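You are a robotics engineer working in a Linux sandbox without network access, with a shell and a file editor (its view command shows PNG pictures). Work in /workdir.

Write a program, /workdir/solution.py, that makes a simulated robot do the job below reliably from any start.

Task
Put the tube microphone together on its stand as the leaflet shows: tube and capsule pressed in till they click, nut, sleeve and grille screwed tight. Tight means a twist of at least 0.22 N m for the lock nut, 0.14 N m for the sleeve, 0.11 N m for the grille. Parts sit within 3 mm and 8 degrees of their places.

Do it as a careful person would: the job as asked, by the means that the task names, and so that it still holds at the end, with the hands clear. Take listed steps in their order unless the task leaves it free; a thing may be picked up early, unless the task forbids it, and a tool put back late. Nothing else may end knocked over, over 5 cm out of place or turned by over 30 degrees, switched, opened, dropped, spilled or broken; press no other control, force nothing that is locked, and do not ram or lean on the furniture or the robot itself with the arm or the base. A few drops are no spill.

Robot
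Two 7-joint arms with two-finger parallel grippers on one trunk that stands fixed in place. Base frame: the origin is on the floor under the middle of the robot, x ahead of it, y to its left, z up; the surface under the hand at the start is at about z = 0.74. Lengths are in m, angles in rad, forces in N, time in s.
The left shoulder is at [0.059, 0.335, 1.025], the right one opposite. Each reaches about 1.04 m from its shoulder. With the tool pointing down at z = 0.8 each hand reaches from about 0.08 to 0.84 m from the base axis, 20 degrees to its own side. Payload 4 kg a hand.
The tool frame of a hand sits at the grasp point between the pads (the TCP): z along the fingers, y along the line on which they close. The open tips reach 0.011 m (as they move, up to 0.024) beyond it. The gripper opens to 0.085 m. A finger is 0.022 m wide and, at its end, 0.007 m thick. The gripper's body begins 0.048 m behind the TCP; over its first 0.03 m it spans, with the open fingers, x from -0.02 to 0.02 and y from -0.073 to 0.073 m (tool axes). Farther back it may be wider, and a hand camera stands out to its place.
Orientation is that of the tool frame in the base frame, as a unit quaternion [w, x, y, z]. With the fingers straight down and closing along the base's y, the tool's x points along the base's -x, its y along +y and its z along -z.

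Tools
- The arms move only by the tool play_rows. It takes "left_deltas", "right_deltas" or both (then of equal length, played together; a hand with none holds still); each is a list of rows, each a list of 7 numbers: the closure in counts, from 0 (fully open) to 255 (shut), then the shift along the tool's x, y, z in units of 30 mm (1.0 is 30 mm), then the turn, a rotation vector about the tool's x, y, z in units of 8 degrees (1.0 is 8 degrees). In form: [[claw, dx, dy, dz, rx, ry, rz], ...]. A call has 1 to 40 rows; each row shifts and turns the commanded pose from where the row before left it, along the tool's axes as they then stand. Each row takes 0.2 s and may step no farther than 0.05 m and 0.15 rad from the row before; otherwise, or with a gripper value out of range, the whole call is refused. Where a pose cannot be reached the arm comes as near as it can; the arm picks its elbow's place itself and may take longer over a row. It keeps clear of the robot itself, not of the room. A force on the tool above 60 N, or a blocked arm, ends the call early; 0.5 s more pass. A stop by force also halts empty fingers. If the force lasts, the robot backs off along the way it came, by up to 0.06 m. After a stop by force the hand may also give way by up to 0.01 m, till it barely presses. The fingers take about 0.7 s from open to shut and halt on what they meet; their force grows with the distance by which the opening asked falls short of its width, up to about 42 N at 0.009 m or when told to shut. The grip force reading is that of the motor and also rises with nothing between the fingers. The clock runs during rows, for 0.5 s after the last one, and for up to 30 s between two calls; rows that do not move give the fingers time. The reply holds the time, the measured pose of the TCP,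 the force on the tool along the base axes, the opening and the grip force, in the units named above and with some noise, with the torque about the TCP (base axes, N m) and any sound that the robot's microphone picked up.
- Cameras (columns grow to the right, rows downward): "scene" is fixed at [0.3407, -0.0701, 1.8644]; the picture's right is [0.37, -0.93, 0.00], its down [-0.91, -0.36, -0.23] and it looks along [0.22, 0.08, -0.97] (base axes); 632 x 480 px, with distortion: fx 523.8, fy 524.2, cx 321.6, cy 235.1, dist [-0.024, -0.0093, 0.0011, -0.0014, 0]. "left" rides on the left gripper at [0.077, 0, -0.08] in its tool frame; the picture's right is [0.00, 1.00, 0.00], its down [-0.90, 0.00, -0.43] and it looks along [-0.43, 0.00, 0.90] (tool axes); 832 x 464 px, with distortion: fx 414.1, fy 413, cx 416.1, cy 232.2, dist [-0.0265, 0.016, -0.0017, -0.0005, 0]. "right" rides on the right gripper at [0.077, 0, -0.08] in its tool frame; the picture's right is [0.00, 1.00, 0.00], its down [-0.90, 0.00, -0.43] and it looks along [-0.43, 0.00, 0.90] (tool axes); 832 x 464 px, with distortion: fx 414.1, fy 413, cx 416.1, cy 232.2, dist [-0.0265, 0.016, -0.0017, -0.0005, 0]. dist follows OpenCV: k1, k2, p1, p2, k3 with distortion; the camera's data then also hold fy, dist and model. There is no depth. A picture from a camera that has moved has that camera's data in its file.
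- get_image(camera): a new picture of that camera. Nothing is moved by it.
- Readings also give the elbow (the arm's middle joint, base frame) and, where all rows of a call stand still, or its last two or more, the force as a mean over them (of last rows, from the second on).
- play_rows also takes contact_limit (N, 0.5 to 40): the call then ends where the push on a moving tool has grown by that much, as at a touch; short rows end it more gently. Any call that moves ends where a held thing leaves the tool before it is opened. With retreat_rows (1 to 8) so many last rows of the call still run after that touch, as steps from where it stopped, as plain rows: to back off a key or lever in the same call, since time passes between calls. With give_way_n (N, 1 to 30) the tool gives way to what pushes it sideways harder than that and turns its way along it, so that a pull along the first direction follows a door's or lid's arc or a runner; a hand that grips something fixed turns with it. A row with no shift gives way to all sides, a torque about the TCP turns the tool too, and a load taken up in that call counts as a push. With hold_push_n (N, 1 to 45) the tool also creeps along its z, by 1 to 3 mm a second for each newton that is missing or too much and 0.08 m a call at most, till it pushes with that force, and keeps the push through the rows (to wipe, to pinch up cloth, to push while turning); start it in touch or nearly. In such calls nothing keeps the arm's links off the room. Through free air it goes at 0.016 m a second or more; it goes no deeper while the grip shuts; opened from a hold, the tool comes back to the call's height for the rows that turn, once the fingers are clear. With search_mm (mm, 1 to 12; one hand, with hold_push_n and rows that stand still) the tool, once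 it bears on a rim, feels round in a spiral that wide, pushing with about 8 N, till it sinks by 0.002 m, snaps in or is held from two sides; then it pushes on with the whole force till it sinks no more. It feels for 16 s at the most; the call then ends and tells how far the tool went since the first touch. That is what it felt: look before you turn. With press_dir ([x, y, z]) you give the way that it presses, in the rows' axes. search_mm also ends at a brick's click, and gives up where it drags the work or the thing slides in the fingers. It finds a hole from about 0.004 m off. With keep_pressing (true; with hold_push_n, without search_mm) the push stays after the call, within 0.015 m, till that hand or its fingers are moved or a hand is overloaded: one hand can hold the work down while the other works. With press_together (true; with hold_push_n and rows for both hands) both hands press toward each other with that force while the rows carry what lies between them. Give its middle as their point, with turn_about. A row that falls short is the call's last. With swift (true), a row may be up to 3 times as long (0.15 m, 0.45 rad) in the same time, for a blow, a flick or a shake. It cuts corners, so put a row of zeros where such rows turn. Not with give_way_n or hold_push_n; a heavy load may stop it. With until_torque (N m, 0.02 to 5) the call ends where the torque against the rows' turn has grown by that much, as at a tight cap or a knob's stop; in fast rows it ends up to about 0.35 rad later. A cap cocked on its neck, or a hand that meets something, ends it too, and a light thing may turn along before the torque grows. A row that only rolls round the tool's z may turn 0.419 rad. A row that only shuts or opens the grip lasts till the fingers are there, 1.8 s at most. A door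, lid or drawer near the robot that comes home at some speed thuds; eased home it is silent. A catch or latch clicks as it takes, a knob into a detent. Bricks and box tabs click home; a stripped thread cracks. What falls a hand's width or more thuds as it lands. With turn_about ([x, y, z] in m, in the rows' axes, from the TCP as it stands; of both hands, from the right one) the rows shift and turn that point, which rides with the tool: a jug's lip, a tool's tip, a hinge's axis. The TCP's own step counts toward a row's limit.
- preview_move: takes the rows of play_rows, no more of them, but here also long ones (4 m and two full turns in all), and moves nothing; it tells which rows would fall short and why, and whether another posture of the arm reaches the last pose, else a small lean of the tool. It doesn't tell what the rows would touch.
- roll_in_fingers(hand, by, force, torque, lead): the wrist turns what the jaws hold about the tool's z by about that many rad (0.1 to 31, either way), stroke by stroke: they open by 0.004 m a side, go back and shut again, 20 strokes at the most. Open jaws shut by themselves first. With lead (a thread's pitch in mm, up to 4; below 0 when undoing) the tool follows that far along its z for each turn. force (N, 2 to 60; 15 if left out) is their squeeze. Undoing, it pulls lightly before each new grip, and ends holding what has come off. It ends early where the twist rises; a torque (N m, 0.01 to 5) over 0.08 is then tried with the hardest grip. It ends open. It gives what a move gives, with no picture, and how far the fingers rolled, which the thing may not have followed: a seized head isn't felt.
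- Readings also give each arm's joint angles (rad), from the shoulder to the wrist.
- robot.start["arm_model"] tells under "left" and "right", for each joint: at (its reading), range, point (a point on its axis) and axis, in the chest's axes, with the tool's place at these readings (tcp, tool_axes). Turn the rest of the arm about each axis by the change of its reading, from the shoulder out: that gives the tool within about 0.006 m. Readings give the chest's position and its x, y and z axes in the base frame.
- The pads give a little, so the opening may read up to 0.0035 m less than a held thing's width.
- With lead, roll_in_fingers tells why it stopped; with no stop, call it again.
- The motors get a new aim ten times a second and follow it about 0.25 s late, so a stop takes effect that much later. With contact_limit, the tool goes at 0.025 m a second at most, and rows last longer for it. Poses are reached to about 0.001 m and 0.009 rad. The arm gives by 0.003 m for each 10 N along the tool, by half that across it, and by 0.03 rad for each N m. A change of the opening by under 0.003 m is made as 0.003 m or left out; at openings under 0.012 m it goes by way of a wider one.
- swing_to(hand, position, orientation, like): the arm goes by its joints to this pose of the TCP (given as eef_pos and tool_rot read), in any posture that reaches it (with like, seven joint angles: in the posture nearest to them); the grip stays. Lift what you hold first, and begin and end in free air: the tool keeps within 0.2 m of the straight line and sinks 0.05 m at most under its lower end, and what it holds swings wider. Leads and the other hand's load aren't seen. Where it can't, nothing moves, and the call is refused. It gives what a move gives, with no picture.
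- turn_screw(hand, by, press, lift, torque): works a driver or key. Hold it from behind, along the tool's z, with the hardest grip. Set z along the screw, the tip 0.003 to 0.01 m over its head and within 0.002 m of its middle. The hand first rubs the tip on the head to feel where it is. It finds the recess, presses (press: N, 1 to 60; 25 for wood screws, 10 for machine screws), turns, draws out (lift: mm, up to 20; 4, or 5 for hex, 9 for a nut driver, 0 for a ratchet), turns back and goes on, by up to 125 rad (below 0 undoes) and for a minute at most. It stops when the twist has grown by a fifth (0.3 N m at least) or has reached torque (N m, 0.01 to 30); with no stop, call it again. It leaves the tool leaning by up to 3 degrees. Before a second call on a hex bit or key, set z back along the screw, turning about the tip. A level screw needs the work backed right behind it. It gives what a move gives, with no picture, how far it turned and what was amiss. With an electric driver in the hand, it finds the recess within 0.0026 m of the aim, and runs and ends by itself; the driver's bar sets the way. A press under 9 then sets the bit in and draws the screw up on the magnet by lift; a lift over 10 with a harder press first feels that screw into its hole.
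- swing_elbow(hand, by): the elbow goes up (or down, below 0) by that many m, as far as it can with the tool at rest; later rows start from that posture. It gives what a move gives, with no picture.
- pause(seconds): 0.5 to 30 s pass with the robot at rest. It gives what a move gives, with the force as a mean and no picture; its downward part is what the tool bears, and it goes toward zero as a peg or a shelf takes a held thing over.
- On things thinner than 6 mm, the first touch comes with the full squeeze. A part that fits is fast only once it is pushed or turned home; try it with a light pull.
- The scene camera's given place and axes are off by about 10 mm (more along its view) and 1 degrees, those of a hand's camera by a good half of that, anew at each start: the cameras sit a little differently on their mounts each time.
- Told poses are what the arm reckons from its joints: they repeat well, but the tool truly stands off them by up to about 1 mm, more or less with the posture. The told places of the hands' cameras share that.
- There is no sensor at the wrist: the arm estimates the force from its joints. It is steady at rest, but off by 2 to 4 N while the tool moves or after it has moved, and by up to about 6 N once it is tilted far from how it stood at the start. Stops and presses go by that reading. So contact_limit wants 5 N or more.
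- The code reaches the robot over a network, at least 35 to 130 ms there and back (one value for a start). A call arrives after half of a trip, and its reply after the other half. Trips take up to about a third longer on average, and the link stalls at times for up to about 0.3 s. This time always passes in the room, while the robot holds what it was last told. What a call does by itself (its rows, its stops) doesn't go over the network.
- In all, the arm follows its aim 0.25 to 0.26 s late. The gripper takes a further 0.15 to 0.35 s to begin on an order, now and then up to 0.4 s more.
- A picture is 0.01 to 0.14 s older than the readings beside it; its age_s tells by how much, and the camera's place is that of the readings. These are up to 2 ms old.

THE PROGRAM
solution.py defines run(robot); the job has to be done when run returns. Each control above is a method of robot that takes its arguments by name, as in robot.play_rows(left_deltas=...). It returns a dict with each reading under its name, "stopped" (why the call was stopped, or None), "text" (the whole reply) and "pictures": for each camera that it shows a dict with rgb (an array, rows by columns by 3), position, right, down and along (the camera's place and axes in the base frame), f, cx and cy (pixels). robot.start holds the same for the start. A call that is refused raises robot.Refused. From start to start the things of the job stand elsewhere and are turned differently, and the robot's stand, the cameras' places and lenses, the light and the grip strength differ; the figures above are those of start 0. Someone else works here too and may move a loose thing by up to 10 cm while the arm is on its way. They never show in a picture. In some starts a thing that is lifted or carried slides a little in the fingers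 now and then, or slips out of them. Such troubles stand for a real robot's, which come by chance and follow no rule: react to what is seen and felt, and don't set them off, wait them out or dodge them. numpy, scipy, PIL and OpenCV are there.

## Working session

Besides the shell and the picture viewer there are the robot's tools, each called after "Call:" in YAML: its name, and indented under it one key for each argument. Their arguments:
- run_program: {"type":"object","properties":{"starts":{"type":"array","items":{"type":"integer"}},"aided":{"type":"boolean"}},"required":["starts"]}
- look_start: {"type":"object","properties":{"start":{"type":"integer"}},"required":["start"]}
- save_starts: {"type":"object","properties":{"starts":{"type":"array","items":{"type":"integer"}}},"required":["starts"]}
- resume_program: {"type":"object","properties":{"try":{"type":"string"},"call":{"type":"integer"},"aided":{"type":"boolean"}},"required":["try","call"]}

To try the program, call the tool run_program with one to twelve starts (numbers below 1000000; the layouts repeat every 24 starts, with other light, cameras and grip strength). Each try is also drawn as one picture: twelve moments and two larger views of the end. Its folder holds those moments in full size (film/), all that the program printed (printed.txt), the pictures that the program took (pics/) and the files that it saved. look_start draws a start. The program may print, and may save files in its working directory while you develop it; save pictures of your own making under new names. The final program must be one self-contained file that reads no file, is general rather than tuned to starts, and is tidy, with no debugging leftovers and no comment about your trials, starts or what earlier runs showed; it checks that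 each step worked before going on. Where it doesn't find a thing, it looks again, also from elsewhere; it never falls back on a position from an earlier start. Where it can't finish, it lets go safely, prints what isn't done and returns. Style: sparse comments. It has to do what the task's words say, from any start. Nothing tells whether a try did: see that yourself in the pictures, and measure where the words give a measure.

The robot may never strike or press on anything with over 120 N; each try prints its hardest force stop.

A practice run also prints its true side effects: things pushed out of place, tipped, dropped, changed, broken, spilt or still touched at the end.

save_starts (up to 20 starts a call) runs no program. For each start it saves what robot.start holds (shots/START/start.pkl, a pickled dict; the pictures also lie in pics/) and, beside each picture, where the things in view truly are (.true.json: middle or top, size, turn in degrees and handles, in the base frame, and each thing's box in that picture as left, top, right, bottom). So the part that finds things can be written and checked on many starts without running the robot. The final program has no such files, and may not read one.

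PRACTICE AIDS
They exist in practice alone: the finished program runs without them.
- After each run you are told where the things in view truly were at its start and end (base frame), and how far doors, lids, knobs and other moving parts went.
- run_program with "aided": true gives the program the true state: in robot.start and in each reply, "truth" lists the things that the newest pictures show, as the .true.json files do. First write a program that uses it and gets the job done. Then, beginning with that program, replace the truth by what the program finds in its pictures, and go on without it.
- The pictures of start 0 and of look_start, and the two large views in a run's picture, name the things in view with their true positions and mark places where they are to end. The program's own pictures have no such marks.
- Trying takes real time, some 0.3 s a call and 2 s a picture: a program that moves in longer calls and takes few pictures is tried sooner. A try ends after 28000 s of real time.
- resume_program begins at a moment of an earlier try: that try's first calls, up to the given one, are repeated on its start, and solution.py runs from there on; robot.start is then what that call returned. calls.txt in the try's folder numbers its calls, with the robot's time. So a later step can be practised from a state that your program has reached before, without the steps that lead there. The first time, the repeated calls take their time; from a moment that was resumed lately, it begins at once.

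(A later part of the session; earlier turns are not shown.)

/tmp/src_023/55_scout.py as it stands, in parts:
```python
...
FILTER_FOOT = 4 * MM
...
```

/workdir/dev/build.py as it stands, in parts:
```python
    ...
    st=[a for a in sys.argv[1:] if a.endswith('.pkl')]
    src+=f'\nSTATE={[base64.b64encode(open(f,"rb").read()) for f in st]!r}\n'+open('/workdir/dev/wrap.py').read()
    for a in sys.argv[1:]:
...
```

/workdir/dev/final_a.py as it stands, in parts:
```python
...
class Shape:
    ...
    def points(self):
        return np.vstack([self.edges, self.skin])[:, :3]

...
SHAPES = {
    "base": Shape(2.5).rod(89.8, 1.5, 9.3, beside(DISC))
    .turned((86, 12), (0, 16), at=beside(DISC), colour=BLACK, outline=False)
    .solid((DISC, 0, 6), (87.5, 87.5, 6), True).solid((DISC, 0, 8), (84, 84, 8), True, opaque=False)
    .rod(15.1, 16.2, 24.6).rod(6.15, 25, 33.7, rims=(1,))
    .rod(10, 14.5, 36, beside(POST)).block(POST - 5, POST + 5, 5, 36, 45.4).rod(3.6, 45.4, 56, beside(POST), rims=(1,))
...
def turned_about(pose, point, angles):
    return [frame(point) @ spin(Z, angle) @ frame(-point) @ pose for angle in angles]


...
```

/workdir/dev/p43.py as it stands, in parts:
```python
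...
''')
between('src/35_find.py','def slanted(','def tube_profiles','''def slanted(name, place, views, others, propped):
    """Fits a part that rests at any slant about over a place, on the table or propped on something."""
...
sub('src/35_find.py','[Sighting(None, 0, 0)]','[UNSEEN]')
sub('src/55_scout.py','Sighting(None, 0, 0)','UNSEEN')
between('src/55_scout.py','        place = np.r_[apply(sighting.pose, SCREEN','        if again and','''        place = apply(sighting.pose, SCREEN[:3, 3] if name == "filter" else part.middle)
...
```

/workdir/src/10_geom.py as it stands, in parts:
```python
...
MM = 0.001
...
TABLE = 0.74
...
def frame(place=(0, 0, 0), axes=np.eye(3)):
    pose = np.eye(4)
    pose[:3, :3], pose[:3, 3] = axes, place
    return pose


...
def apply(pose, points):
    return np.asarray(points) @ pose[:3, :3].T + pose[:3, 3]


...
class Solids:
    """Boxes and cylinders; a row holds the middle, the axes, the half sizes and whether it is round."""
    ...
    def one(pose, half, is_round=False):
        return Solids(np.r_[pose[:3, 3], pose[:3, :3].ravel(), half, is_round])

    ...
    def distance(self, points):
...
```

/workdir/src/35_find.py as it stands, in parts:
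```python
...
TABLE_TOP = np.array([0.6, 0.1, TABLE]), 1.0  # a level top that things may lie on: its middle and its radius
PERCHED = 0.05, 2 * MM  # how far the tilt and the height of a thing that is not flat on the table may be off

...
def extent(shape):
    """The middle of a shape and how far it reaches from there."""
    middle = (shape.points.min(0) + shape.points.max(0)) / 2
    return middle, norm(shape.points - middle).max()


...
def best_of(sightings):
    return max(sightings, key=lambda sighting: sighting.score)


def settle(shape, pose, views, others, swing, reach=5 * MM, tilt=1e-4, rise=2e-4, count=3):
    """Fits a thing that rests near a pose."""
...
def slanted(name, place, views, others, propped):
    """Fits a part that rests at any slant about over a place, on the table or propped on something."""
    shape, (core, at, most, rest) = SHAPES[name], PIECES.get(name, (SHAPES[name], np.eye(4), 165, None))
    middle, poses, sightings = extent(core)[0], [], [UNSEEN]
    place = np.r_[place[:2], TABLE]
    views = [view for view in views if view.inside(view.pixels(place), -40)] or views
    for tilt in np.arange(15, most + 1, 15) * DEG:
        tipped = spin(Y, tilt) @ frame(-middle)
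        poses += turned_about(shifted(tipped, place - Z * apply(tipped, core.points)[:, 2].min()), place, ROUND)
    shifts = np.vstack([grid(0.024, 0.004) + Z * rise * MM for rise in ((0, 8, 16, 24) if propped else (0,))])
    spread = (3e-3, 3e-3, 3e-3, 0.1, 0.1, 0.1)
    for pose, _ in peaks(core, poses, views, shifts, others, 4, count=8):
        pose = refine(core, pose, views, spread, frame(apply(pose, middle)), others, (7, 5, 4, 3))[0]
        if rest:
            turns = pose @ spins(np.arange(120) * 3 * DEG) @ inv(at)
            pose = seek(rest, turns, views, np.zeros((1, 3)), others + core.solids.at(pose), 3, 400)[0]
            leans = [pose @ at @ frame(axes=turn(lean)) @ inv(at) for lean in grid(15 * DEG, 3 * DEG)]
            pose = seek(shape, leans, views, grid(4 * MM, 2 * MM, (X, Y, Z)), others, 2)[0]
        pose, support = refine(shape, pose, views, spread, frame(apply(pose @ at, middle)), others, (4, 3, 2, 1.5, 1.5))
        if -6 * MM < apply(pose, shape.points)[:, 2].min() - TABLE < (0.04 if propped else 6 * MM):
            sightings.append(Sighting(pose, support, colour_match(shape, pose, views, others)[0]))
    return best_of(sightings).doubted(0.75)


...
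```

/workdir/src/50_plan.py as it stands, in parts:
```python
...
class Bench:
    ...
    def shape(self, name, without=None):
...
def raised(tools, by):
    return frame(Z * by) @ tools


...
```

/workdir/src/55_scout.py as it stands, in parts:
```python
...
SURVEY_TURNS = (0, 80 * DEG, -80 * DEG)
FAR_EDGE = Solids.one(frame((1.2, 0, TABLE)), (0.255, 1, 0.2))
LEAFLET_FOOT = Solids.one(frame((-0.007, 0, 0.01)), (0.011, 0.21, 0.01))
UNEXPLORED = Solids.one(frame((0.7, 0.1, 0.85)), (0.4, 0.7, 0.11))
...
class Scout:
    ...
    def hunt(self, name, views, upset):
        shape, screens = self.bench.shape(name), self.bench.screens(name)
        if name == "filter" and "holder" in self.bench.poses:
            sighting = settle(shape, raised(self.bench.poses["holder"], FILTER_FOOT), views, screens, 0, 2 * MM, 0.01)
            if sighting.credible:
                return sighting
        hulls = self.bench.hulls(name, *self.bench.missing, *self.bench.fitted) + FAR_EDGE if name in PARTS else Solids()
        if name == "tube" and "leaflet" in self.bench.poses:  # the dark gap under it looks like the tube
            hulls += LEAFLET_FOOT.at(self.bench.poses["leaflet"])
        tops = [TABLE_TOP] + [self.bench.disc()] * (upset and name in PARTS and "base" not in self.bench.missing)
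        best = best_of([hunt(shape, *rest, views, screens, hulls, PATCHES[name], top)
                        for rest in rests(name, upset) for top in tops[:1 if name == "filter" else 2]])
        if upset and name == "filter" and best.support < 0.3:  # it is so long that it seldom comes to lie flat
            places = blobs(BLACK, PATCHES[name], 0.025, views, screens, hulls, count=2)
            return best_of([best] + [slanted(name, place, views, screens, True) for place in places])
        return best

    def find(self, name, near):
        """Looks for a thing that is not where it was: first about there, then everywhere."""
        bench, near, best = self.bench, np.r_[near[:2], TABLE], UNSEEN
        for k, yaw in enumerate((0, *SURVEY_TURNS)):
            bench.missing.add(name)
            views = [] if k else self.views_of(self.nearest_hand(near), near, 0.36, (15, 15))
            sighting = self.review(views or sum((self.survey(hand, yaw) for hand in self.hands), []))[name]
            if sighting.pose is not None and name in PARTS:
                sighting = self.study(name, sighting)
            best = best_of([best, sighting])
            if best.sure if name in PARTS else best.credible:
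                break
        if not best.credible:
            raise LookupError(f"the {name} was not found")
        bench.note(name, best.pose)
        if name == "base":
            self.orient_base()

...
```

Call:
run_program:
  starts: [605,608,615,601,600,610]

```text
start 605: the program ran to its end; ended at 1890 s after 537 calls; force stops 0; side effects: none; picture: runs/044_start605/film.png
truly, at the start (base frame, m): stand base middle [0.71, 0.147, 0.768], turned 95.0 degrees; rubber ring middle [0.73, 0.342, 0.745], turned 74.0 degrees; shock mount middle [0.486, 0.39, 0.751], turned -53.0 degrees; microphone body middle [0.535, 0.221, 0.763], turned 131.0 degrees; pop filter middle [0.861, -0.139, 0.851], turned -91.0 degrees; lock nut middle [0.696, 0.508, 0.749], turned -61.0 degrees; vacuum tube middle [0.507, 0.157, 0.75], turned 5.0 degrees; sleeve middle [0.7, -0.001, 0.763], turned -13.0 degrees; capsule middle [0.524, -0.115, 0.752], turned 159.0 degrees; grille middle [0.549, 0.041, 0.763], turned -54.0 degrees
truly, at the end (base frame, m): stand base middle [0.711, 0.147, 0.768], turned 95.0 degrees; shock mount middle [0.708, 0.147, 0.787], turned 95.0 degrees; microphone body middle [0.724, 0.149, 0.803], turned 104.0 degrees; pop filter middle [0.907, -0.181, 0.851], turned -105.0 degrees; lock nut middle [0.659, 0.143, 0.797], turned -32.0 degrees; sleeve middle [0.724, 0.149, 0.861], turned -157.0 degrees; grille middle [0.724, 0.149, 0.925], turned -146.0 degrees
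filter: it is not where it was; trying again
Traceback (most recent call last):
  File "solution.py", line 2528, in _
    try: return old(self)
                ~~~^^^^^^
  File "solution.py", line 1938, in assemble
    self.persist(name, lambda: self.work_on(name))
    ~~~~~~~~~~~~^^^^^^^^^^^^^^^^^^^^^^^^^^^^^^^^^^
  File "solution.py", line 1945, in persist
    if step():
       ~~~~^^
  File "solution.py", line 1938, in <lambda>
    self.persist(name, lambda: self.work_on(name))
                               ~~~~~~~~~~~~^^^^^^
  File "solution.py", line 2473, in <lambda>
    old = getattr(cls, name); setattr(cls, name, lambda self, *a, **k: f(old, self, *a, **k))
                                                                       ~^^^^^^^^^^^^^^^^^^^^
  File "solution.py", line 2533, in _
    checkpoint(self, name); note('==', name, f'real {_time.time() - T0:.0f}s'); return old(self, name)
                                                                                       ~~~^^^^^^^^^^^^
  File "solution.py", line 1958, in work_on
    self.find(lost, bench.poses[lost][:3, 3] if lost in bench.poses else self.last_place)
    ~~~~~~~~~^^^^^^^^^^^^^^^^^^^^^^^^^^^^^^^^^^^^^^^^^^^^^^^^^^^^^^^^^^^^^^^^^^^^^^^^^^^^
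  File "solution.py", line 1789, in find
    raise LookupError(f"the {name} was not found")
LookupError: the filter was not found

Stopped: the filter was not found
Not done: pop filter in its socket
calls 537 real 2873s

start 608: the program ran to its end; ended at 1101 s after 376 calls; force stops 0; side effects: none; picture: runs/044_start608/film.png
truly, at the start (base frame, m): stand base middle [0.525, 0.227, 0.768], turned 90.0 degrees; rubber ring middle [0.738, 0.437, 0.745], turned -31.0 degrees; shock mount middle [0.704, 0.307, 0.751], turned 12.0 degrees; microphone body middle [0.683, 0.171, 0.763], turned 122.0 degrees; pop filter middle [0.79, -0.153, 0.851], turned -86.0 degrees; lock nut middle [0.679, 0.467, 0.749], turned -72.0 degrees; vacuum tube middle [0.503, -0.086, 0.75], turned -117.0 degrees; sleeve middle [0.625, 0.056, 0.763], turned 79.0 degrees; capsule middle [0.527, 0.039, 0.752], turned -178.0 degrees; grille middle [0.68, -0.051, 0.763], turned -42.0 degrees
truly, at the end (base frame, m): stand base middle [0.526, 0.227, 0.768], turned 90.0 degrees; shock mount middle [0.522, 0.227, 0.787], turned 89.0 degrees; microphone body middle [0.539, 0.227, 0.803], turned 116.0 degrees; pop filter middle [0.599, 0.227, 0.865], turned -91.0 degrees; lock nut middle [0.474, 0.227, 0.797], turned 151.0 degrees; sleeve middle [0.539, 0.227, 0.861], turned -99.0 degrees; grille middle [0.539, 0.227, 0.925], turned -83.0 degrees
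ring: it has left the fingers; trying again
The microphone is assembled.
calls 375 real 1630s

start 615: the program ran to its end; ended at 1208 s after 430 calls; force stops 0; side effects: none; picture: runs/044_start615/film.png
truly, at the start (base frame, m): stand base middle [0.639, 0.243, 0.768], turned -97.0 degrees; rubber ring middle [0.491, 0.268, 0.745], turned 63.0 degrees; shock mount middle [0.458, 0.467, 0.751], turned -35.0 degrees; microphone body middle [0.783, 0.535, 0.763], turned -159.0 degrees; pop filter middle [0.775, -0.096, 0.851], turned -99.0 degrees; lock nut middle [0.696, 0.423, 0.749], turned -112.0 degrees; vacuum tube middle [0.635, 0.055, 0.75], turned 84.0 degrees; sleeve middle [0.441, 0.195, 0.763], turned 24.0 degrees; capsule middle [0.559, -0.014, 0.752], turned 5.0 degrees; grille middle [0.524, 0.085, 0.763], turned -104.0 degrees
truly, at the end (base frame, m): stand base middle [0.639, 0.243, 0.768], turned -97.0 degrees; shock mount middle [0.642, 0.242, 0.787], turned -97.0 degrees; microphone body middle [0.627, 0.245, 0.803], turned 120.0 degrees; pop filter middle [0.567, 0.252, 0.865], turned -98.0 degrees; lock nut middle [0.691, 0.237, 0.797], turned -3.0 degrees; sleeve middle [0.627, 0.245, 0.861], turned -5.0 degrees; grille middle [0.627, 0.245, 0.925], turned 79.0 degrees
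sleeve: the left arm was stopped: stopped (left hand): the held thing left the tool; the commanded pose is now the measured one; trying again
filter: it is not on its seat; trying again
The microphone is assembled.
calls 430 real 1742s

start 601: the program ran to its end; ended at 1279 s after 456 calls; force stops 0; side effects: none; picture: runs/044_start601/film.png
truly, at the start (base frame, m): stand base middle [0.695, 0.138, 0.768], turned 81.0 degrees; rubber ring middle [0.55, 0.178, 0.745], turned 110.0 degrees; shock mount middle [0.786, 0.406, 0.751], turned -6.0 degrees; microphone body middle [0.472, 0.329, 0.763], turned -135.0 degrees; pop filter middle [0.752, -0.197, 0.851], turned -94.0 degrees; lock nut middle [0.641, 0.37, 0.749], turned 136.0 degrees; vacuum tube middle [0.673, -0.065, 0.75], turned 106.0 degrees; sleeve middle [0.523, -0.025, 0.763], turned -100.0 degrees; capsule middle [0.691, -0.128, 0.752], turned -175.0 degrees; grille middle [0.516, -0.161, 0.763], turned 160.0 degrees; parts holder middle [0.683, -0.192, 0.752], turned -94.0 degrees
truly, at the end (base frame, m): stand base middle [0.695, 0.138, 0.768], turned 81.0 degrees; shock mount middle [0.693, 0.138, 0.787], turned 80.0 degrees; microphone body middle [0.709, 0.136, 0.803], turned -166.0 degrees; pop filter middle [0.769, 0.127, 0.865], turned -98.0 degrees; lock nut middle [0.644, 0.146, 0.797], turned -134.0 degrees; sleeve middle [0.709, 0.136, 0.861], turned 29.0 degrees; grille middle [0.709, 0.136, 0.925], turned 50.0 degrees
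ring: it does not go home; trying again
ring: it has left the fingers; trying again
The microphone is assembled.
calls 455 real 1903s

start 600: the program ran to its end; ended at 1346 s after 489 calls; force stops 0; side effects: none; picture: runs/044_start600/film.png
truly, at the start (base frame, m): stand base middle [0.68, 0.024, 0.768], turned 169.0 degrees; rubber ring middle [0.588, 0.286, 0.745], turned -42.0 degrees; shock mount middle [0.708, 0.333, 0.751], turned -118.0 degrees; microphone body middle [0.872, 0.446, 0.763], turned 77.0 degrees; pop filter middle [0.763, -0.168, 0.851], turned -94.0 degrees; lock nut middle [0.572, 0.17, 0.749], turned 61.0 degrees; vacuum tube middle [0.52, -0.154, 0.75], turned 16.0 degrees; sleeve middle [0.694, -0.308, 0.763], turned 126.0 degrees; capsule middle [0.541, -0.2, 0.752], turned -109.0 degrees; grille middle [0.524, 0.059, 0.763], turned 101.0 degrees
truly, at the end (base frame, m): stand base middle [0.68, 0.023, 0.768], turned 169.0 degrees; shock mount middle [0.68, 0.02, 0.787], turned 167.0 degrees; microphone body middle [0.685, 0.036, 0.803], turned -31.0 degrees; pop filter middle [0.696, 0.096, 0.865], turned 169.0 degrees; lock nut middle [0.67, -0.028, 0.797], turned -16.0 degrees; sleeve middle [0.685, 0.036, 0.861], turned -98.0 degrees; grille middle [0.685, 0.036, 0.925], turned -107.0 degrees
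body: it is not where it was; trying again
The microphone is assembled.
calls 486 real 1927s

start 610: the program ran to its end; ended at 1069 s after 361 calls; force stops 0; side effects: none; picture: runs/044_start610/film.png
truly, at the start (base frame, m): stand base middle [0.647, 0.102, 0.768], turned -92.0 degrees; rubber ring middle [0.487, 0.388, 0.745], turned -2.0 degrees; shock mount middle [0.43, 0.043, 0.751], turned -108.0 degrees; microphone body middle [0.659, 0.449, 0.763], turned -85.0 degrees; pop filter middle [0.664, -0.189, 0.851], turned -91.0 degrees; lock nut middle [0.641, 0.308, 0.749], turned -84.0 degrees; vacuum tube middle [0.597, -0.278, 0.75], turned 79.0 degrees; sleeve middle [0.686, -0.06, 0.763], turned 82.0 degrees; capsule middle [0.594, -0.074, 0.752], turned -41.0 degrees; grille middle [0.46, -0.1, 0.763], turned 175.0 degrees; parts holder middle [0.594, -0.187, 0.752], turned -91.0 degrees
truly, at the end (base frame, m): stand base middle [0.648, 0.101, 0.768], turned -92.0 degrees; shock mount middle [0.651, 0.102, 0.787], turned -92.0 degrees; microphone body middle [0.636, 0.103, 0.803], turned -148.0 degrees; pop filter middle [0.575, 0.104, 0.865], turned -92.0 degrees; lock nut middle [0.7, 0.1, 0.797], turned 13.0 degrees; sleeve middle [0.636, 0.103, 0.861], turned 131.0 degrees; grille middle [0.636, 0.103, 0.925], turned 69.0 degrees
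The microphone is assembled.
calls 361 real 1591s
```

```bash
cd /workdir; awk '/== filter/{f=1} f' runs/044_start605/log.txt | cut -c1-210 | sed 's/ F=.*//' | head -150
```

```text
  == filter real 1923s
#402 swing_to left t=1193.5 pos=[0.5669, -0.0246, 0.9946]
#403 get_image left
#404 swing_to left t=1204.1 pos=[0.5679, 0.0217, 0.9944]
#405 get_image left
  hunt filter False sup 0.00 col 0.00 NO
#406 swing_to left t=1237.8 pos=[0.4204, 0.4191, 1.04]
#407 get_image left
#408 swing_to left t=1241.0 pos=[0.6412, 0.4192, 1.0398]
#409 get_image left
#410 swing_to left t=1255.9 pos=[0.6218, 0.16, 1.0279]
#411 swing_to left t=1257.8 pos=[0.6214, 0.1391, 1.0396]
#412 get_image left
#413 swing_to left t=1261.0 pos=[0.2704, 0.5194, 1.1002]
#414 swing_to right t=1270.4 pos=[0.4159, 0.0569, 1.0438]
#415 swing_to right t=1271.4 pos=[0.4004, 0.0802, 1.0395]
#416 get_image right
#417 swing_to right t=1275.4 pos=[0.421, -0.2198, 1.0397]
#418 get_image right
#419 swing_to right t=1278.5 pos=[0.641, -0.1995, 1.0393]
#420 get_image right
  hunt filter [ 513.7 -613.9  886.8] z=[ 0.401  0.778 -0.484] hx=-1.3 sup 0.12 col 0.82
#421 swing_to right t=1312.3 pos=[0.5838, -0.4836, 1.0001]
#422 play_rows 1 rows claw 0 sum [0. 0. 0. 0. 0. 0.] t=1314.0 pos=[0.5838, -0.4835, 1.0001]
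#423 get_image right
#424 swing_to right t=1319.4 pos=[0.6648, -0.6879, 1.1285]
#425 swing_to right t=1322.3 pos=[0.4618, -0.565, 0.9774]
#426 get_image right
  hunt filter [ 933.3 -162.7  739.8] z=[-0.893 -0.352  0.281] hx=74.9 sup 0.22 col 0.03 NO
#427 swing_to right t=1353.9 pos=[0.495, -0.5395, 0.9659]
#428 swing_to right t=1356.7 pos=[0.5779, -0.4762, 0.9391]
#429 get_image right
#430 swing_to right t=1361.7 pos=[0.8214, -0.5058, 1.0525]
#431 swing_to right t=1364.5 pos=[0.6816, -0.4122, 0.9246]
#432 get_image right
  hunt filter [ 701.6 -486.8  740.3] z=[-0.946  0.164  0.281] hx=-91.1 sup 0.09 col 0.06 NO
#433 swing_to right t=1397.6 pos=[0.2706, -0.5192, 1.0999]
#434 swing_to left t=1399.7 pos=[0.4212, 0.4187, 1.0404]
#435 get_image left
#436 swing_to left t=1402.9 pos=[0.6409, 0.4189, 1.0398]
#437 get_image left
#438 swing_to left t=1405.1 pos=[0.6212, 0.1388, 1.0404]
#439 get_image left
#440 swing_to left t=1408.7 pos=[0.271, 0.5193, 1.1007]
#441 swing_to right t=1418.7 pos=[0.4214, 0.0478, 1.0453]
#442 swing_to right t=1419.8 pos=[0.4005, 0.08, 1.0397]
#443 get_image right
#444 swing_to right t=1422.3 pos=[0.4202, -0.2199, 1.0397]
#445 get_image right
#446 swing_to right t=1425.4 pos=[0.6408, -0.1996, 1.0392]
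#447 get_image right
  hunt filter False sup 0.00 col 0.00 NO
#448 swing_to right t=1442.7 pos=[0.2699, -0.5199, 1.0995]
#449 swing_to left t=1452.2 pos=[0.4208, 0.4188, 1.0402]
#450 get_image left
#451 swing_to left t=1455.2 pos=[0.6413, 0.4186, 1.0397]
#452 get_image left
#453 swing_to left t=1457.6 pos=[0.6213, 0.1393, 1.0399]
#454 get_image left
#455 swing_to left t=1461.2 pos=[0.2705, 0.519, 1.1004]
#456 swing_to right t=1468.8 pos=[0.4197, 0.0514, 1.0451]
#457 swing_to right t=1469.8 pos=[0.4011, 0.0805, 1.0398]
#458 get_image right
#459 swing_to right t=1472.3 pos=[0.4202, -0.2196, 1.0398]
#460 get_image right
#461 swing_to right t=1475.5 pos=[0.6404, -0.2002, 1.0392]
#462 get_image right
  hunt filter [ 455.1 -478.9  746.5] z=[-0.979  0.138  0.147] hx=-90.0 sup 0.09 col 0.43 NO
#463 swing_to right t=1509.8 pos=[0.4064, -0.4642, 0.9267]
#464 get_image right
#465 swing_to right t=1515.2 pos=[0.3243, -0.3551, 0.8945]
#466 get_image right
  hunt filter [ 221.6 -160.7  746. ] z=[ 0. -1. -0.] hx=-102.5 sup 0.16 col 0.77
#467 swing_to right t=1547.6 pos=[0.2528, -0.1964, 0.9022]
#468 get_image right
#469 swing_to right t=1555.2 pos=[0.2703, -0.3486, 0.8908]
#470 get_image right
  hunt filter [ 125.3 -457.5  746. ] z=[ 0.955 -0.295  0.   ] hx=158.7 sup 0.06 col 0.94 NO
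  plan filter 2.1 right (60, 0) SHIFT open 36 6s
#471 play_rows 1 rows claw 147 sum [0. 0. 0. 0. 0. 0.] t=1586.8 pos=[0.2703, -0.3485, 0.8909]
#472 swing_to right t=1594.1 pos=[0.3035, -0.334, 0.8099]
#473 get_image right
  hunt filter [ 133.4 -443.   746. ] z=[ 0.994 -0.113 -0.   ] hx=1.7 sup 0.09 col 0.63 NO
  spot filter [ 238.2 -468.3  789.1] z=[-0.103  0.994 -0.02 ] hx=-174.1 moved [18.2  8.2  0. ] 6.1 sup 0.06 col 0.85 NO [0.06, 0.04]
  RECOVER it is not where it was
#474 play_rows 3 rows claw 147 sum [-0.   -0.01 -1.66 -0.   -0.    0.02] contact_limit=15 t=1598.4 pos=[0.345, -0.309, 0.8214]
#475 pause seconds=0.5 t=1599.4
  == filter real 2487s
#476 swing_to right t=1603.5 pos=[0.2861, -0.5111, 0.9859]
#477 play_rows 1 rows claw 0 sum [0. 0. 0. 0. 0. 0.] t=1605.0 pos=[0.2863, -0.5111, 0.9859]
#478 get_image right
#479 swing_to right t=1617.0 pos=[0.2781, -0.4743, 0.9902]
#480 get_image right
  hunt filter False sup 0.00 col 0.00 NO
#481 swing_to right t=1619.2 pos=[0.2705, -0.5195, 1.1001]
#482 swing_to left t=1623.5 pos=[0.4205, 0.4191, 1.0406]
#483 get_image left
#484 swing_to left t=1626.5 pos=[0.6415, 0.4193, 1.0399]
#485 get_image left
#486 swing_to left t=1641.5 pos=[0.6222, 0.1598, 1.0284]
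#487 swing_to left t=1643.4 pos=[0.621, 0.1392, 1.0403]
#488 get_image left
#489 swing_to left t=1646.6 pos=[0.2704, 0.5191, 1.1002]
#490 swing_to right t=1658.3 pos=[0.4122, 0.0631, 1.0432]
#491 swing_to right t=1659.4 pos=[0.4007, 0.0802, 1.0397]
#492 get_image right
#493 swing_to right t=1663.5 pos=[0.4205, -0.2196, 1.0394]
#494 get_image right
#495 swing_to right t=1666.5 pos=[0.6408, -0.1992, 1.0395]
#496 get_image right
  hunt filter [ 525.4 -627.1  871. ] z=[ 0.33  0.86 -0.39] hx=-1.3 sup 0.13 col 0.68
#497 swing_to right t=1698.8 pos=[0.5886, -0.4879, 0.9941]
#498 get_image right
#499 swing_to right t=1710.0 pos=[0.577, -0.3986, 0.923]
#500 swing_to right t=1711.0 pos=[0.578, -0.3939, 0.9284]
#501 get_image right
  hunt filter [ 691.  -473.9  756.1] z=[-0.948  0.068  0.312] hx=-90.5 sup 0.09 col 0.51 NO
#502 swing_to right t=1744.9 pos=[0.2702, -0.5198, 1.0997]
#503 swing_to left t=1747.5 pos=[0.421, 0.4193, 1.0403]
#504 get_image left
#505 swing_to left t=1750.5 pos=[0.6402, 0.4193, 1.0402]
#506 get_image left
#507 swing_to left t=1752.8 pos=[0.6199, 0.139, 1.0402]
#508 get_image left
#509 swing_to left t=1757.1 pos=[0.2708, 0.5185, 1.1]
#510 swing_to right t=1760.6 pos=[0.4196, 0.0509, 1.0467]
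#511 swing_to right t=1761.5 pos=[0.4006, 0.0806, 1.0394]
#512 get_image right
#513 swing_to right t=1763.8 pos=[0.4206, -0.2199, 1.0395]
#514 get_image right
#515 swing_to right t=1766.9 pos=[0.6408, -0.1998, 1.0394]
#516 get_image right
  hunt filter False sup 0.00 col 0.00 NO
#517 swing_to right t=1781.7 pos=[0.2701, -0.52, 1.0997]
#518 swing_to left t=1791.1 pos=[0.4206, 0.4194, 1.0408]
#519 get_image left
#520 swing_to left t=1794.1 pos=[0.6413, 0.4184, 1.0404]
#521 get_image left
#522 swing_to left t=1796.6 pos=[0.6209, 0.1389, 1.0399]
#523 get_image left
#524 swing_to left t=1800.1 pos=[0.2702, 0.5193, 1.1002]
#525 swing_to right t=1807.7 pos=[0.42, 0.0515, 1.045]
#526 swing_to right t=1808.8 pos=[0.4003, 0.0805, 1.0394]
#527 get_image right
#528 swing_to right t=1811.3 pos=[0.4209, -0.2199, 1.0396]
#529 get_image right
#530 swing_to right t=1814.4 pos=[0.641, -0.2003, 1.0394]
#531 get_image right
  hunt filter [ 457.  -471.6  754.9] z=[-0.991  0.093  0.095] hx=-90.2 sup 0.10 col 0.47 NO
#532 swing_to right t=1848.6 pos=[0.4074, -0.4612, 0.9292]
```

View /workdir/runs/044_start605/film.png

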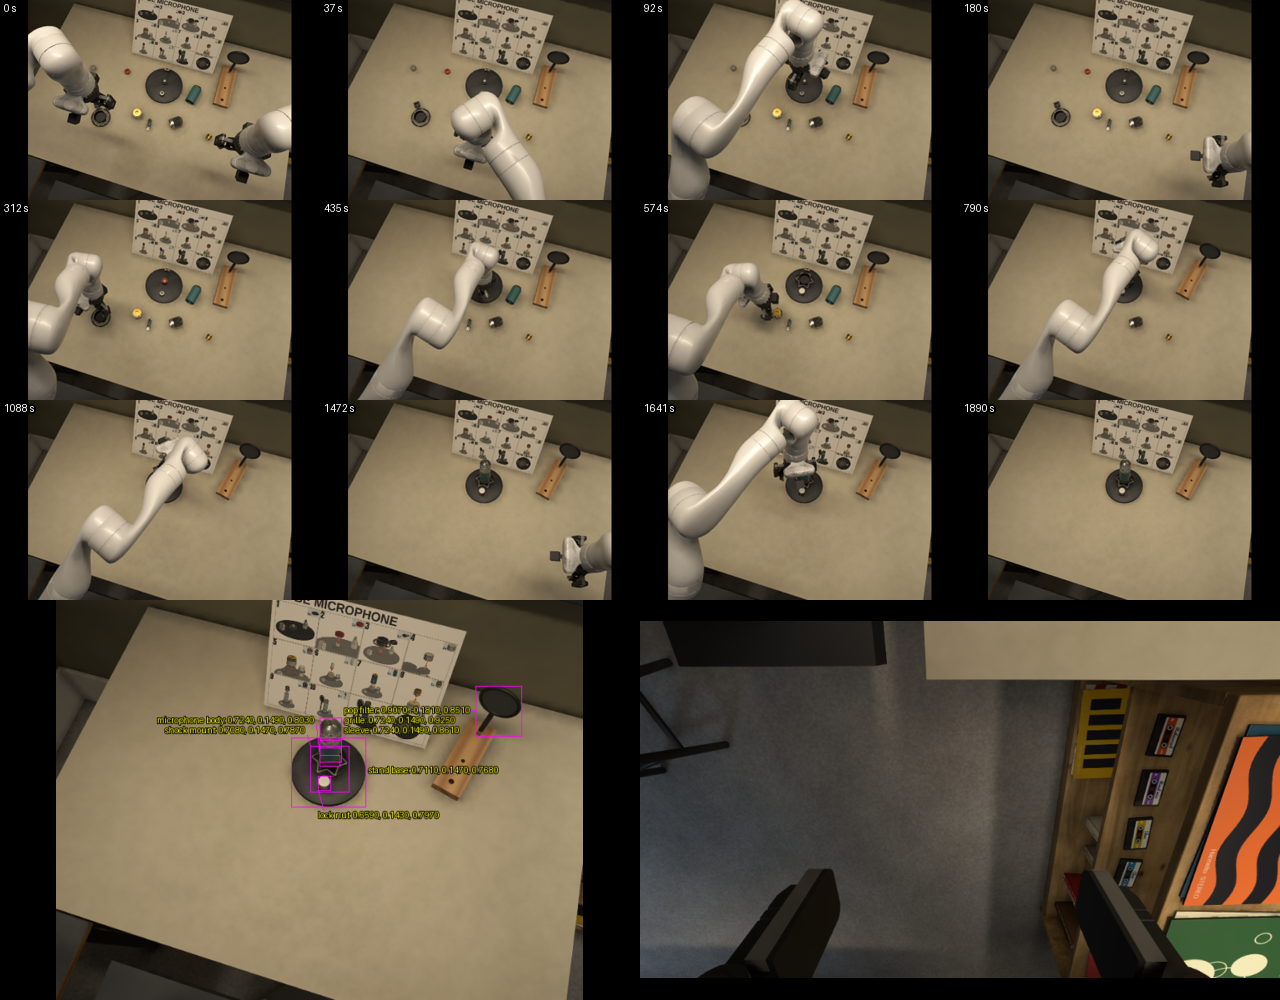

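```bash
cd /workdir; grep -nE "holder|filter|^  ==|RECOVER|leaflet" runs/044_start605/log.txt | cut -c1-200 | head -50; ls runs/044_start605 | grep state
```

```text
21:  hunt holder [ 720.9 -134.2  740. ] z=[0. 0. 1.] hx=178.5 sup 0.28 col 0.97
22:  hunt filter [430.5 539.9 746. ] z=[ 0.244 -0.97   0.   ] hx=72.2 sup 0.12 col 0.60
23:  hunt leaflet [841.7 145.1 740.1] z=[0. 0. 1.] hx=-0.3 sup 0.40 col 0.90
47:  hunt filter [515.8 219.2 745.9] z=[-0.26   0.965 -0.   ] hx=15.1 sup 0.10 col 0.29 NO
64:  hunt filter False sup 0.00 col 0.00 NO
83:  == ring real 655s
122:  == mount real 699s
157:  == nut real 771s
240:  == body real 1063s
276:  == tube real 1106s
339:  == sleeve real 1214s
429:  == capsule real 1497s
435:  hunt filter False sup 0.00 col 0.00 NO
498:  == grille real 1630s
599:  == filter real 1923s
604:  hunt filter False sup 0.00 col 0.00 NO
620:  hunt filter [ 513.7 -613.9  886.8] z=[ 0.401  0.778 -0.484] hx=-1.3 sup 0.12 col 0.82
627:  hunt filter [ 933.3 -162.7  739.8] z=[-0.893 -0.352  0.281] hx=74.9 sup 0.22 col 0.03 NO
634:  hunt filter [ 701.6 -486.8  740.3] z=[-0.946  0.164  0.281] hx=-91.1 sup 0.09 col 0.06 NO
650:  hunt filter False sup 0.00 col 0.00 NO
666:  hunt filter [ 455.1 -478.9  746.5] z=[-0.979  0.138  0.147] hx=-90.0 sup 0.09 col 0.43 NO
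671:  hunt filter [ 221.6 -160.7  746. ] z=[ 0. -1. -0.] hx=-102.5 sup 0.16 col 0.77
676:  hunt filter [ 125.3 -457.5  746. ] z=[ 0.955 -0.295  0.   ] hx=158.7 sup 0.06 col 0.94 NO
677:  plan filter 2.1 right (60, 0) SHIFT open 36 6s
681:  hunt filter [ 133.4 -443.   746. ] z=[ 0.994 -0.113 -0.   ] hx=1.7 sup 0.09 col 0.63 NO
682:  spot filter [ 238.2 -468.3  789.1] z=[-0.103  0.994 -0.02 ] hx=-174.1 moved [18.2  8.2  0. ] 6.1 sup 0.06 col 0.85 NO [0.06, 0.04]
683:  RECOVER it is not where it was
686:  == filter real 2487s
692:  hunt filter False sup 0.00 col 0.00 NO
709:  hunt filter [ 525.4 -627.1  871. ] z=[ 0.33  0.86 -0.39] hx=-1.3 sup 0.13 col 0.68
715:  hunt filter [ 691.  -473.9  756.1] z=[-0.948  0.068  0.312] hx=-90.5 sup 0.09 col 0.51 NO
731:  hunt filter False sup 0.00 col 0.00 NO
747:  hunt filter [ 457.  -471.6  754.9] z=[-0.991  0.093  0.095] hx=-90.2 sup 0.10 col 0.47 NO
752:  hunt filter [ 219.6 -462.4  745.9] z=[0.022 1.    0.   ] hx=-92.4 sup 0.09 col 0.60 NO
777:LookupError: the filter was not found
779:  RECOVER None
state_063_ring.pkl
state_086_mount.pkl
state_107_nut.pkl
state_163_body.pkl
state_184_tube.pkl
state_223_sleeve.pkl
state_284_capsule.pkl
state_332_grille.pkl
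state_401_filter.pkl
state_475_filter.pkl
```

```bash
cd /workdir; for s in 608 615 601 600 610; do echo "### $s"; awk '/== filter/{f=1} f' runs/044_start$s/log.txt | grep -E "^  (seated|RECOVER|lowered|plan|==)" | cut -c1-150; done
```

```text
### 608
  == filter real 1482s
  plan filter 3.1 left (75, 0) direct open 36 7s
  plan filter 1.7 left (75, 0) direct open 36 4s
  lowered filter 15.8
  seated filter [0.2 0.1 0.7] z=[-0.007  0.012  1.   ] hx=-0.6 sup 0.42 col 0.93 2 False
  seated filter [-0.   0.3  0.7] z=[-0.006  0.01   1.   ] hx=-0.6 sup 0.44 col 0.93 2 True
  seated filter [-0.3  0.3  0.8] z=[ 0.008 -0.001  1.   ] hx=-0.6 sup 0.41 col 0.95 2 False
  seated filter [-0.1  0.4  0.7] z=[ 0.006 -0.001  1.   ] hx=-0.9 sup 0.44 col 0.95 2 True
  RECOVER None
### 615
  == filter real 1495s
  plan filter 0.9 right (75, 0) direct open 36 1s
  plan filter -0.0 right (75, 0) direct open 36 1s
  lowered filter 15.9
  seated filter [-0.3 -0.   6. ] z=[0.011 0.022 1.   ] hx=0.4 sup 0.40 col 0.98 2 False
  seated filter [0.2 0.8 6. ] z=[0.004 0.017 1.   ] hx=-0.3 sup 0.43 col 0.98 2 True
  RECOVER it is not on its seat
  == filter real 1584s
  plan filter 0.7 left (75, 0) direct open 36 0s
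  plan filter -0.2 left (75, 0) direct open 36 0s
  lowered filter 24.5
  lowered filter 24.4
  seated filter [-0.1 -0.   0.1] z=[0.012 0.022 1.   ] hx=-1.4 sup 0.43 col 0.98 2 False
  seated filter [-0.1  0.7  0.1] z=[0.012 0.017 1.   ] hx=-1.4 sup 0.44 col 0.98 2 True
  seated filter [-0.2  0.2  0.2] z=[ 0.005 -0.001  1.   ] hx=-1.4 sup 0.47 col 0.98 2 False
  seated filter [-0.2  0.4  0.2] z=[ 0.005 -0.003  1.   ] hx=-1.4 sup 0.47 col 0.98 2 True
  RECOVER None
### 601
  == filter real 1747s
  plan filter 4.5 right (-60, 0) direct open 36 7s
  plan filter 3.5 right (-60, 0) direct open 36 7s
  lowered filter 12.8
  seated filter [-0.1  0.1  0.1] z=[-0.006 -0.015  1.   ] hx=1.0 sup 0.46 col 0.96 2 False
  seated filter [-0.1  0.1  0.1] z=[-0.006 -0.014  1.   ] hx=1.0 sup 0.47 col 0.96 2 True
  seated filter [0.  0.1 0.8] z=[-0.001 -0.007  1.   ] hx=0.6 sup 0.45 col 0.97 2 False
  seated filter [0.  0.  0.8] z=[-0.001 -0.006  1.   ] hx=0.6 sup 0.44 col 0.97 2 True
  RECOVER None
### 600
  == filter real 1773s
  plan filter 0.9 left (75, 0) direct open 36 1s
  plan filter 0.1 left (75, 0) direct open 36 0s
  lowered filter 21.3
  lowered filter 21.4
  seated filter [ 0.4 -0.5 -0.2] z=[0.001 0.015 1.   ] hx=1.1 sup 0.39 col 0.98 2 False
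  seated filter [ 0.6 -0.5 -0.1] z=[-0.     0.014  1.   ] hx=1.1 sup 0.39 col 0.98 2 True
  seated filter [ 0.4 -0.4 -0.3] z=[-0.004  0.003  1.   ] hx=1.0 sup 0.39 col 0.98 2 False
  seated filter [ 0.2 -1.9 -0.1] z=[-0.004  0.011  1.   ] hx=0.9 sup 0.40 col 0.98 2 True
  RECOVER None
### 610
  == filter real 1441s
  plan filter 1.3 left (60, 0) direct open 36 3s
  plan filter 0.6 left (60, 0) direct open 36 1s
  lowered filter 14.0
  seated filter [-0.1  0.1  0.1] z=[0.001 0.003 1.   ] hx=-0.1 sup 0.43 col 0.99 2 False
  seated filter [-0.1  0.1  0.1] z=[0.001 0.003 1.   ] hx=-0.1 sup 0.43 col 0.99 2 True
  seated filter [0.4 0.1 0.5] z=[-0.001 -0.004  1.   ] hx=0.4 sup 0.36 col 0.98 2 False
  seated filter [-0.3  0.2  0.3] z=[ 0.007 -0.004  1.   ] hx=-0.5 sup 0.42 col 0.98 2 True
  RECOVER None
```

```bash
cd /workdir; python3 - <<'E'
import sys; sys.path.insert(0,'/workdir/dev'); from sub import *
sub('src/55_scout.py','''FAR_EDGE = Solids.one(frame((1.2, 0, TABLE)), (0.255, 1, 0.2))
''','')
sub('src/35_find.py','''PERCHED = 0.05''','''OFF_TABLE = sum((Solids.one(frame((x, y, TABLE)), (1, 1, 0.4))
                 for x, y in ((1.945, 0.1), (-0.74, 0.1), (0.6, 1.69), (0.6, -1.48))), Solids())
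PERCHED = 0.05''')
sub('src/35_find.py','''        if -6 * MM < apply(pose, shape.points)[:, 2].min() - TABLE < (0.04 if propped else 6 * MM):
''','''        points = apply(pose, shape.points)
        if -6 * MM < points[:, 2].min() - TABLE < (0.04 if propped else 6 * MM) and OFF_TABLE.distance(points).min() > -0.02:
''')
sub('src/55_scout.py','''            sighting = settle(shape, raised(self.bench.poses["holder"], FILTER_FOOT), views, screens, 0, 2 * MM, 0.01)
            if sighting.credible:
                return sighting
        hulls = self.bench.hulls(name, *self.bench.missing, *self.bench.fitted) + FAR_EDGE if''','''            sighting = self.sight_in_holder(views)
            if sighting.credible:
                return sighting
        hulls = self.bench.hulls(name, *self.bench.missing, *self.bench.fitted) + OFF_TABLE if''')
sub('src/55_scout.py','''    def find(self, name, near):''','''    def sight_in_holder(self, views):
        """Fits the filter at either end of its holder, and learns from that which way round the holder is."""
        holder, screens = self.bench.poses["holder"], self.bench.screens("filter")
        ends = turned_about(holder, apply(holder, extent(SHAPES["holder"])[0]), (0, np.pi))
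        sightings = [settle(SHAPES["filter"], raised(end, FILTER_FOOT), views, screens, 0, 3 * MM, 0.01) for end in ends]
        best = best_of(sightings)
        if best.credible:
            self.bench.poses["holder"] = ends[sightings.index(best)]
        return best

    def find(self, name, near):''')
sub('src/55_scout.py','''            bench.missing.add(name)
            views = [] if k''','''            bench.missing |= {name, "holder"} if name == "filter" else {name}
            views = [] if k''')
E
sed -n 60,134p src/10_geom.py; head -30 runs/044_start605/log.txt | cut -c1-150
```

```text
    return np.asarray(points) @ pose[:3, :3].T + pose[:3, 3]


def shifted(pose, by):
    return frame(pose[:3, 3] + by, pose[:3, :3])


def apart(a, b):
    """Distance and angle between two poses."""
    return norm(a[:3, 3] - b[:3, 3]), norm(turn_of(a[:3, :3].T @ b[:3, :3]))


def nudge(step):
    return frame(step[:3], turn(step[3:]))


def part_way(a, b, share):
    change = inv(a) @ b
    return a @ nudge(share * np.r_[change[:3, 3], turn_of(change[:3, :3])])


def heading(v):
    return np.arctan2(v[1], v[0])


class Solids:
    """Boxes and cylinders; a row holds the middle, the axes, the half sizes and whether it is round."""

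    def __init__(self, rows=()):
        self.rows = np.reshape(rows, (-1, 16))
        self.middle, self.half = self.rows[:, :3], self.rows[:, 12:15]
        self.axes, self.round = self.rows[:, 3:12].reshape(-1, 3, 3), self.rows[:, 15] > 0

    @staticmethod
    def one(pose, half, is_round=False):
        return Solids(np.r_[pose[:3, 3], pose[:3, :3].ravel(), half, is_round])

    def __add__(self, other):
        return Solids(np.vstack([self.rows, other.rows]))

    def at(self, pose):
        return Solids(np.c_[apply(pose, self.middle), (pose[:3, :3] @ self.axes).reshape(-1, 9), self.rows[:, 12:]])

    def local(self, points):
        return (points[None] - self.middle[:, None]) @ self.axes

    def distance(self, points):
        flat = points.reshape(-1, 3)
        best = np.full(len(flat), 1.0)
        for middle, axes, half, is_round in zip(self.middle, self.axes, self.half, self.round):
            q = np.abs((flat - middle) @ axes)
            if is_round:
                q[:, 0], q[:, 1] = np.hypot(q[:, 0], q[:, 1]), -1
            q -= half
            out = np.maximum(q, 0)
            deep = np.minimum(np.maximum(np.maximum(q[:, 0], q[:, 1]), q[:, 2]), 0)
            best = np.minimum(best, np.sqrt(np.einsum("ij,ij->i", out, out)) + deep)
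        return best.reshape(points.shape[:-1])

    def hide(self, points, eye, grow=0.0):
        """Which points have a solid between them and the eye."""
        if not len(self.rows) or not len(points):
            return np.zeros(len(points), bool)
        start = self.local(points)
        way = self.local(eye[None]) - start + 1e-12
        half = np.maximum(self.half + grow, 1e-5)[:, None]
        t0, t1 = (-half - start) / way, (half - start) / way
        enter, leave = np.minimum(t0, t1).max(2), np.maximum(t0, t1).min(2)
        a, b = (way[..., :2] ** 2).sum(2), (way * start)[..., :2].sum(2)
        root = b * b - a * ((start[..., :2] ** 2).sum(2) - half[..., 0] ** 2)
        width = np.sqrt(np.maximum(root, 0))
        enter = np.where(self.round[:, None], np.maximum(enter, (-b - width) / a), enter)
        leave = np.where(self.round[:, None], np.minimum(leave, (-b + width) / a), leave)
        return (np.maximum(enter, 0) < np.minimum(leave, 1)).any(0)

#1 swing_to right t=2.7 pos=[0.2693, -0.5196, 1.0998] F=[1.7, 0.0, -1.6] T=[-0.01, 0.29, -0.04] w=0.0853 g=0.0
#2 swing_to left t=4.4 pos=[0.4204, 0.4189, 1.0399] F=[1.1, -1.6, 0.4] T=[0.25, -0.15, 0.01] w=0.0853 g=0.1
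#3 get_image left
#4 swing_to left t=9.4 pos=[0.7753, 0.239, 1.3435] F=[-2.0, -1.4, -0.7] T=[0.05, -0.28, 0.32] w=0.0853 g=0.1
#5 swing_to left t=14.6 pos=[0.793, 0.5205, 1.1007] F=[1.1, -0.3, 0.3] T=[0.13, 0.12, 0.22] w=0.0853 g=0.0
#6 swing_to left t=16.9 pos=[0.64, 0.4187, 1.04] F=[1.0, -0.1, -0.1] T=[0.07, 0.16, -0.04] w=0.0853 g=0.0
#7 get_image left
#8 swing_to left t=19.9 pos=[0.6212, 0.1404, 1.0407] F=[1.8, -0.2, -0.2] T=[-0.04, 0.13, -0.03] w=0.0853 g=0.1
#9 get_image left
#10 swing_to left t=25.4 pos=[0.8274, 0.3728, 1.3867] F=[1.4, 0.3, 1.0] T=[0.09, -0.03, 0.02] w=0.0853 g=0.0
#11 swing_to left t=31.4 pos=[0.271, 0.5198, 1.1004] F=[0.2, 0.1, -0.9] T=[0.06, 0.04, -0.08] w=0.0853 g=0.0
#12 swing_to right t=35.9 pos=[0.428, 0.0374, 1.0475] F=[1.7, 1.3, -1.1] T=[-0.12, 0.19, -0.04] w=0.0853 g=0.0
#13 swing_to right t=36.8 pos=[0.4004, 0.0807, 1.0388] F=[1.7, 0.8, -2.5] T=[-0.22, 0.23, -0.04] w=0.0853 g=0.1
#14 get_image right
#15 swing_to right t=41.0 pos=[0.4203, -0.2195, 1.0394] F=[-0.9, 0.6, -1.0] T=[0.01, -0.09, -0.01] w=0.0853 g=0.0
#16 get_image right
#17 swing_to right t=44.1 pos=[0.6401, -0.1989, 1.0389] F=[0.1, -0.2, -1.3] T=[0.15, 0.08, -0.02] w=0.0853 g=0.0
#18 get_image right
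  calibrate [-3.1  4.6 -6.5] [ 0.31 -0.2   0.53] [722.5 149.2 740.1] z=[-0.  0.  1.] hx=-175.0 [0.56 0.61]
  calibrate [ 2.  -0.9  3.5] [ 0.1  -0.5  -0.06] [724.5 146.9 740.4] z=[ 0. -0.  1.] hx=-175.0 [0.39 0.35]
  hunt holder [ 720.9 -134.2  740. ] z=[0. 0. 1.] hx=178.5 sup 0.28 col 0.97
  hunt filter [430.5 539.9 746. ] z=[ 0.244 -0.97   0.   ] hx=72.2 sup 0.12 col 0.60
  hunt leaflet [841.7 145.1 740.1] z=[0. 0. 1.] hx=-0.3 sup 0.40 col 0.90
  hunt sleeve [658.4   8.6 762.1] z=[ 0.973 -0.231  0.   ] hx=167.3 sup 0.29 col 0.70
  hunt ring [729.6 342.7 740.1] z=[ 0. -0.  1.] hx=-0.0 sup 0.68 col 0.87
  hunt mount [473.5 381.3 739.7] z=[-0. -0.  1.] hx=36.6 sup 0.28 col 0.81
  hunt body [534.  222.  739.8] z=[0. 0. 1.] hx=-0.0 sup 0.36 col 0.82
  hunt grille [531.5  64.6 762.6] z=[ 0.598 -0.801  0.   ] hx=126.7 sup 0.29 col 0.92
  hunt capsule [ 509.7 -109.2  752. ] z=[ 0.91  -0.414  0.   ] hx=152.1 sup 0.17 col 0.67
  hunt tube [479.1 153.7 750.5] z=[0.995 0.095 0.   ] hx=-174.7 sup 0.25 col 0.86
```

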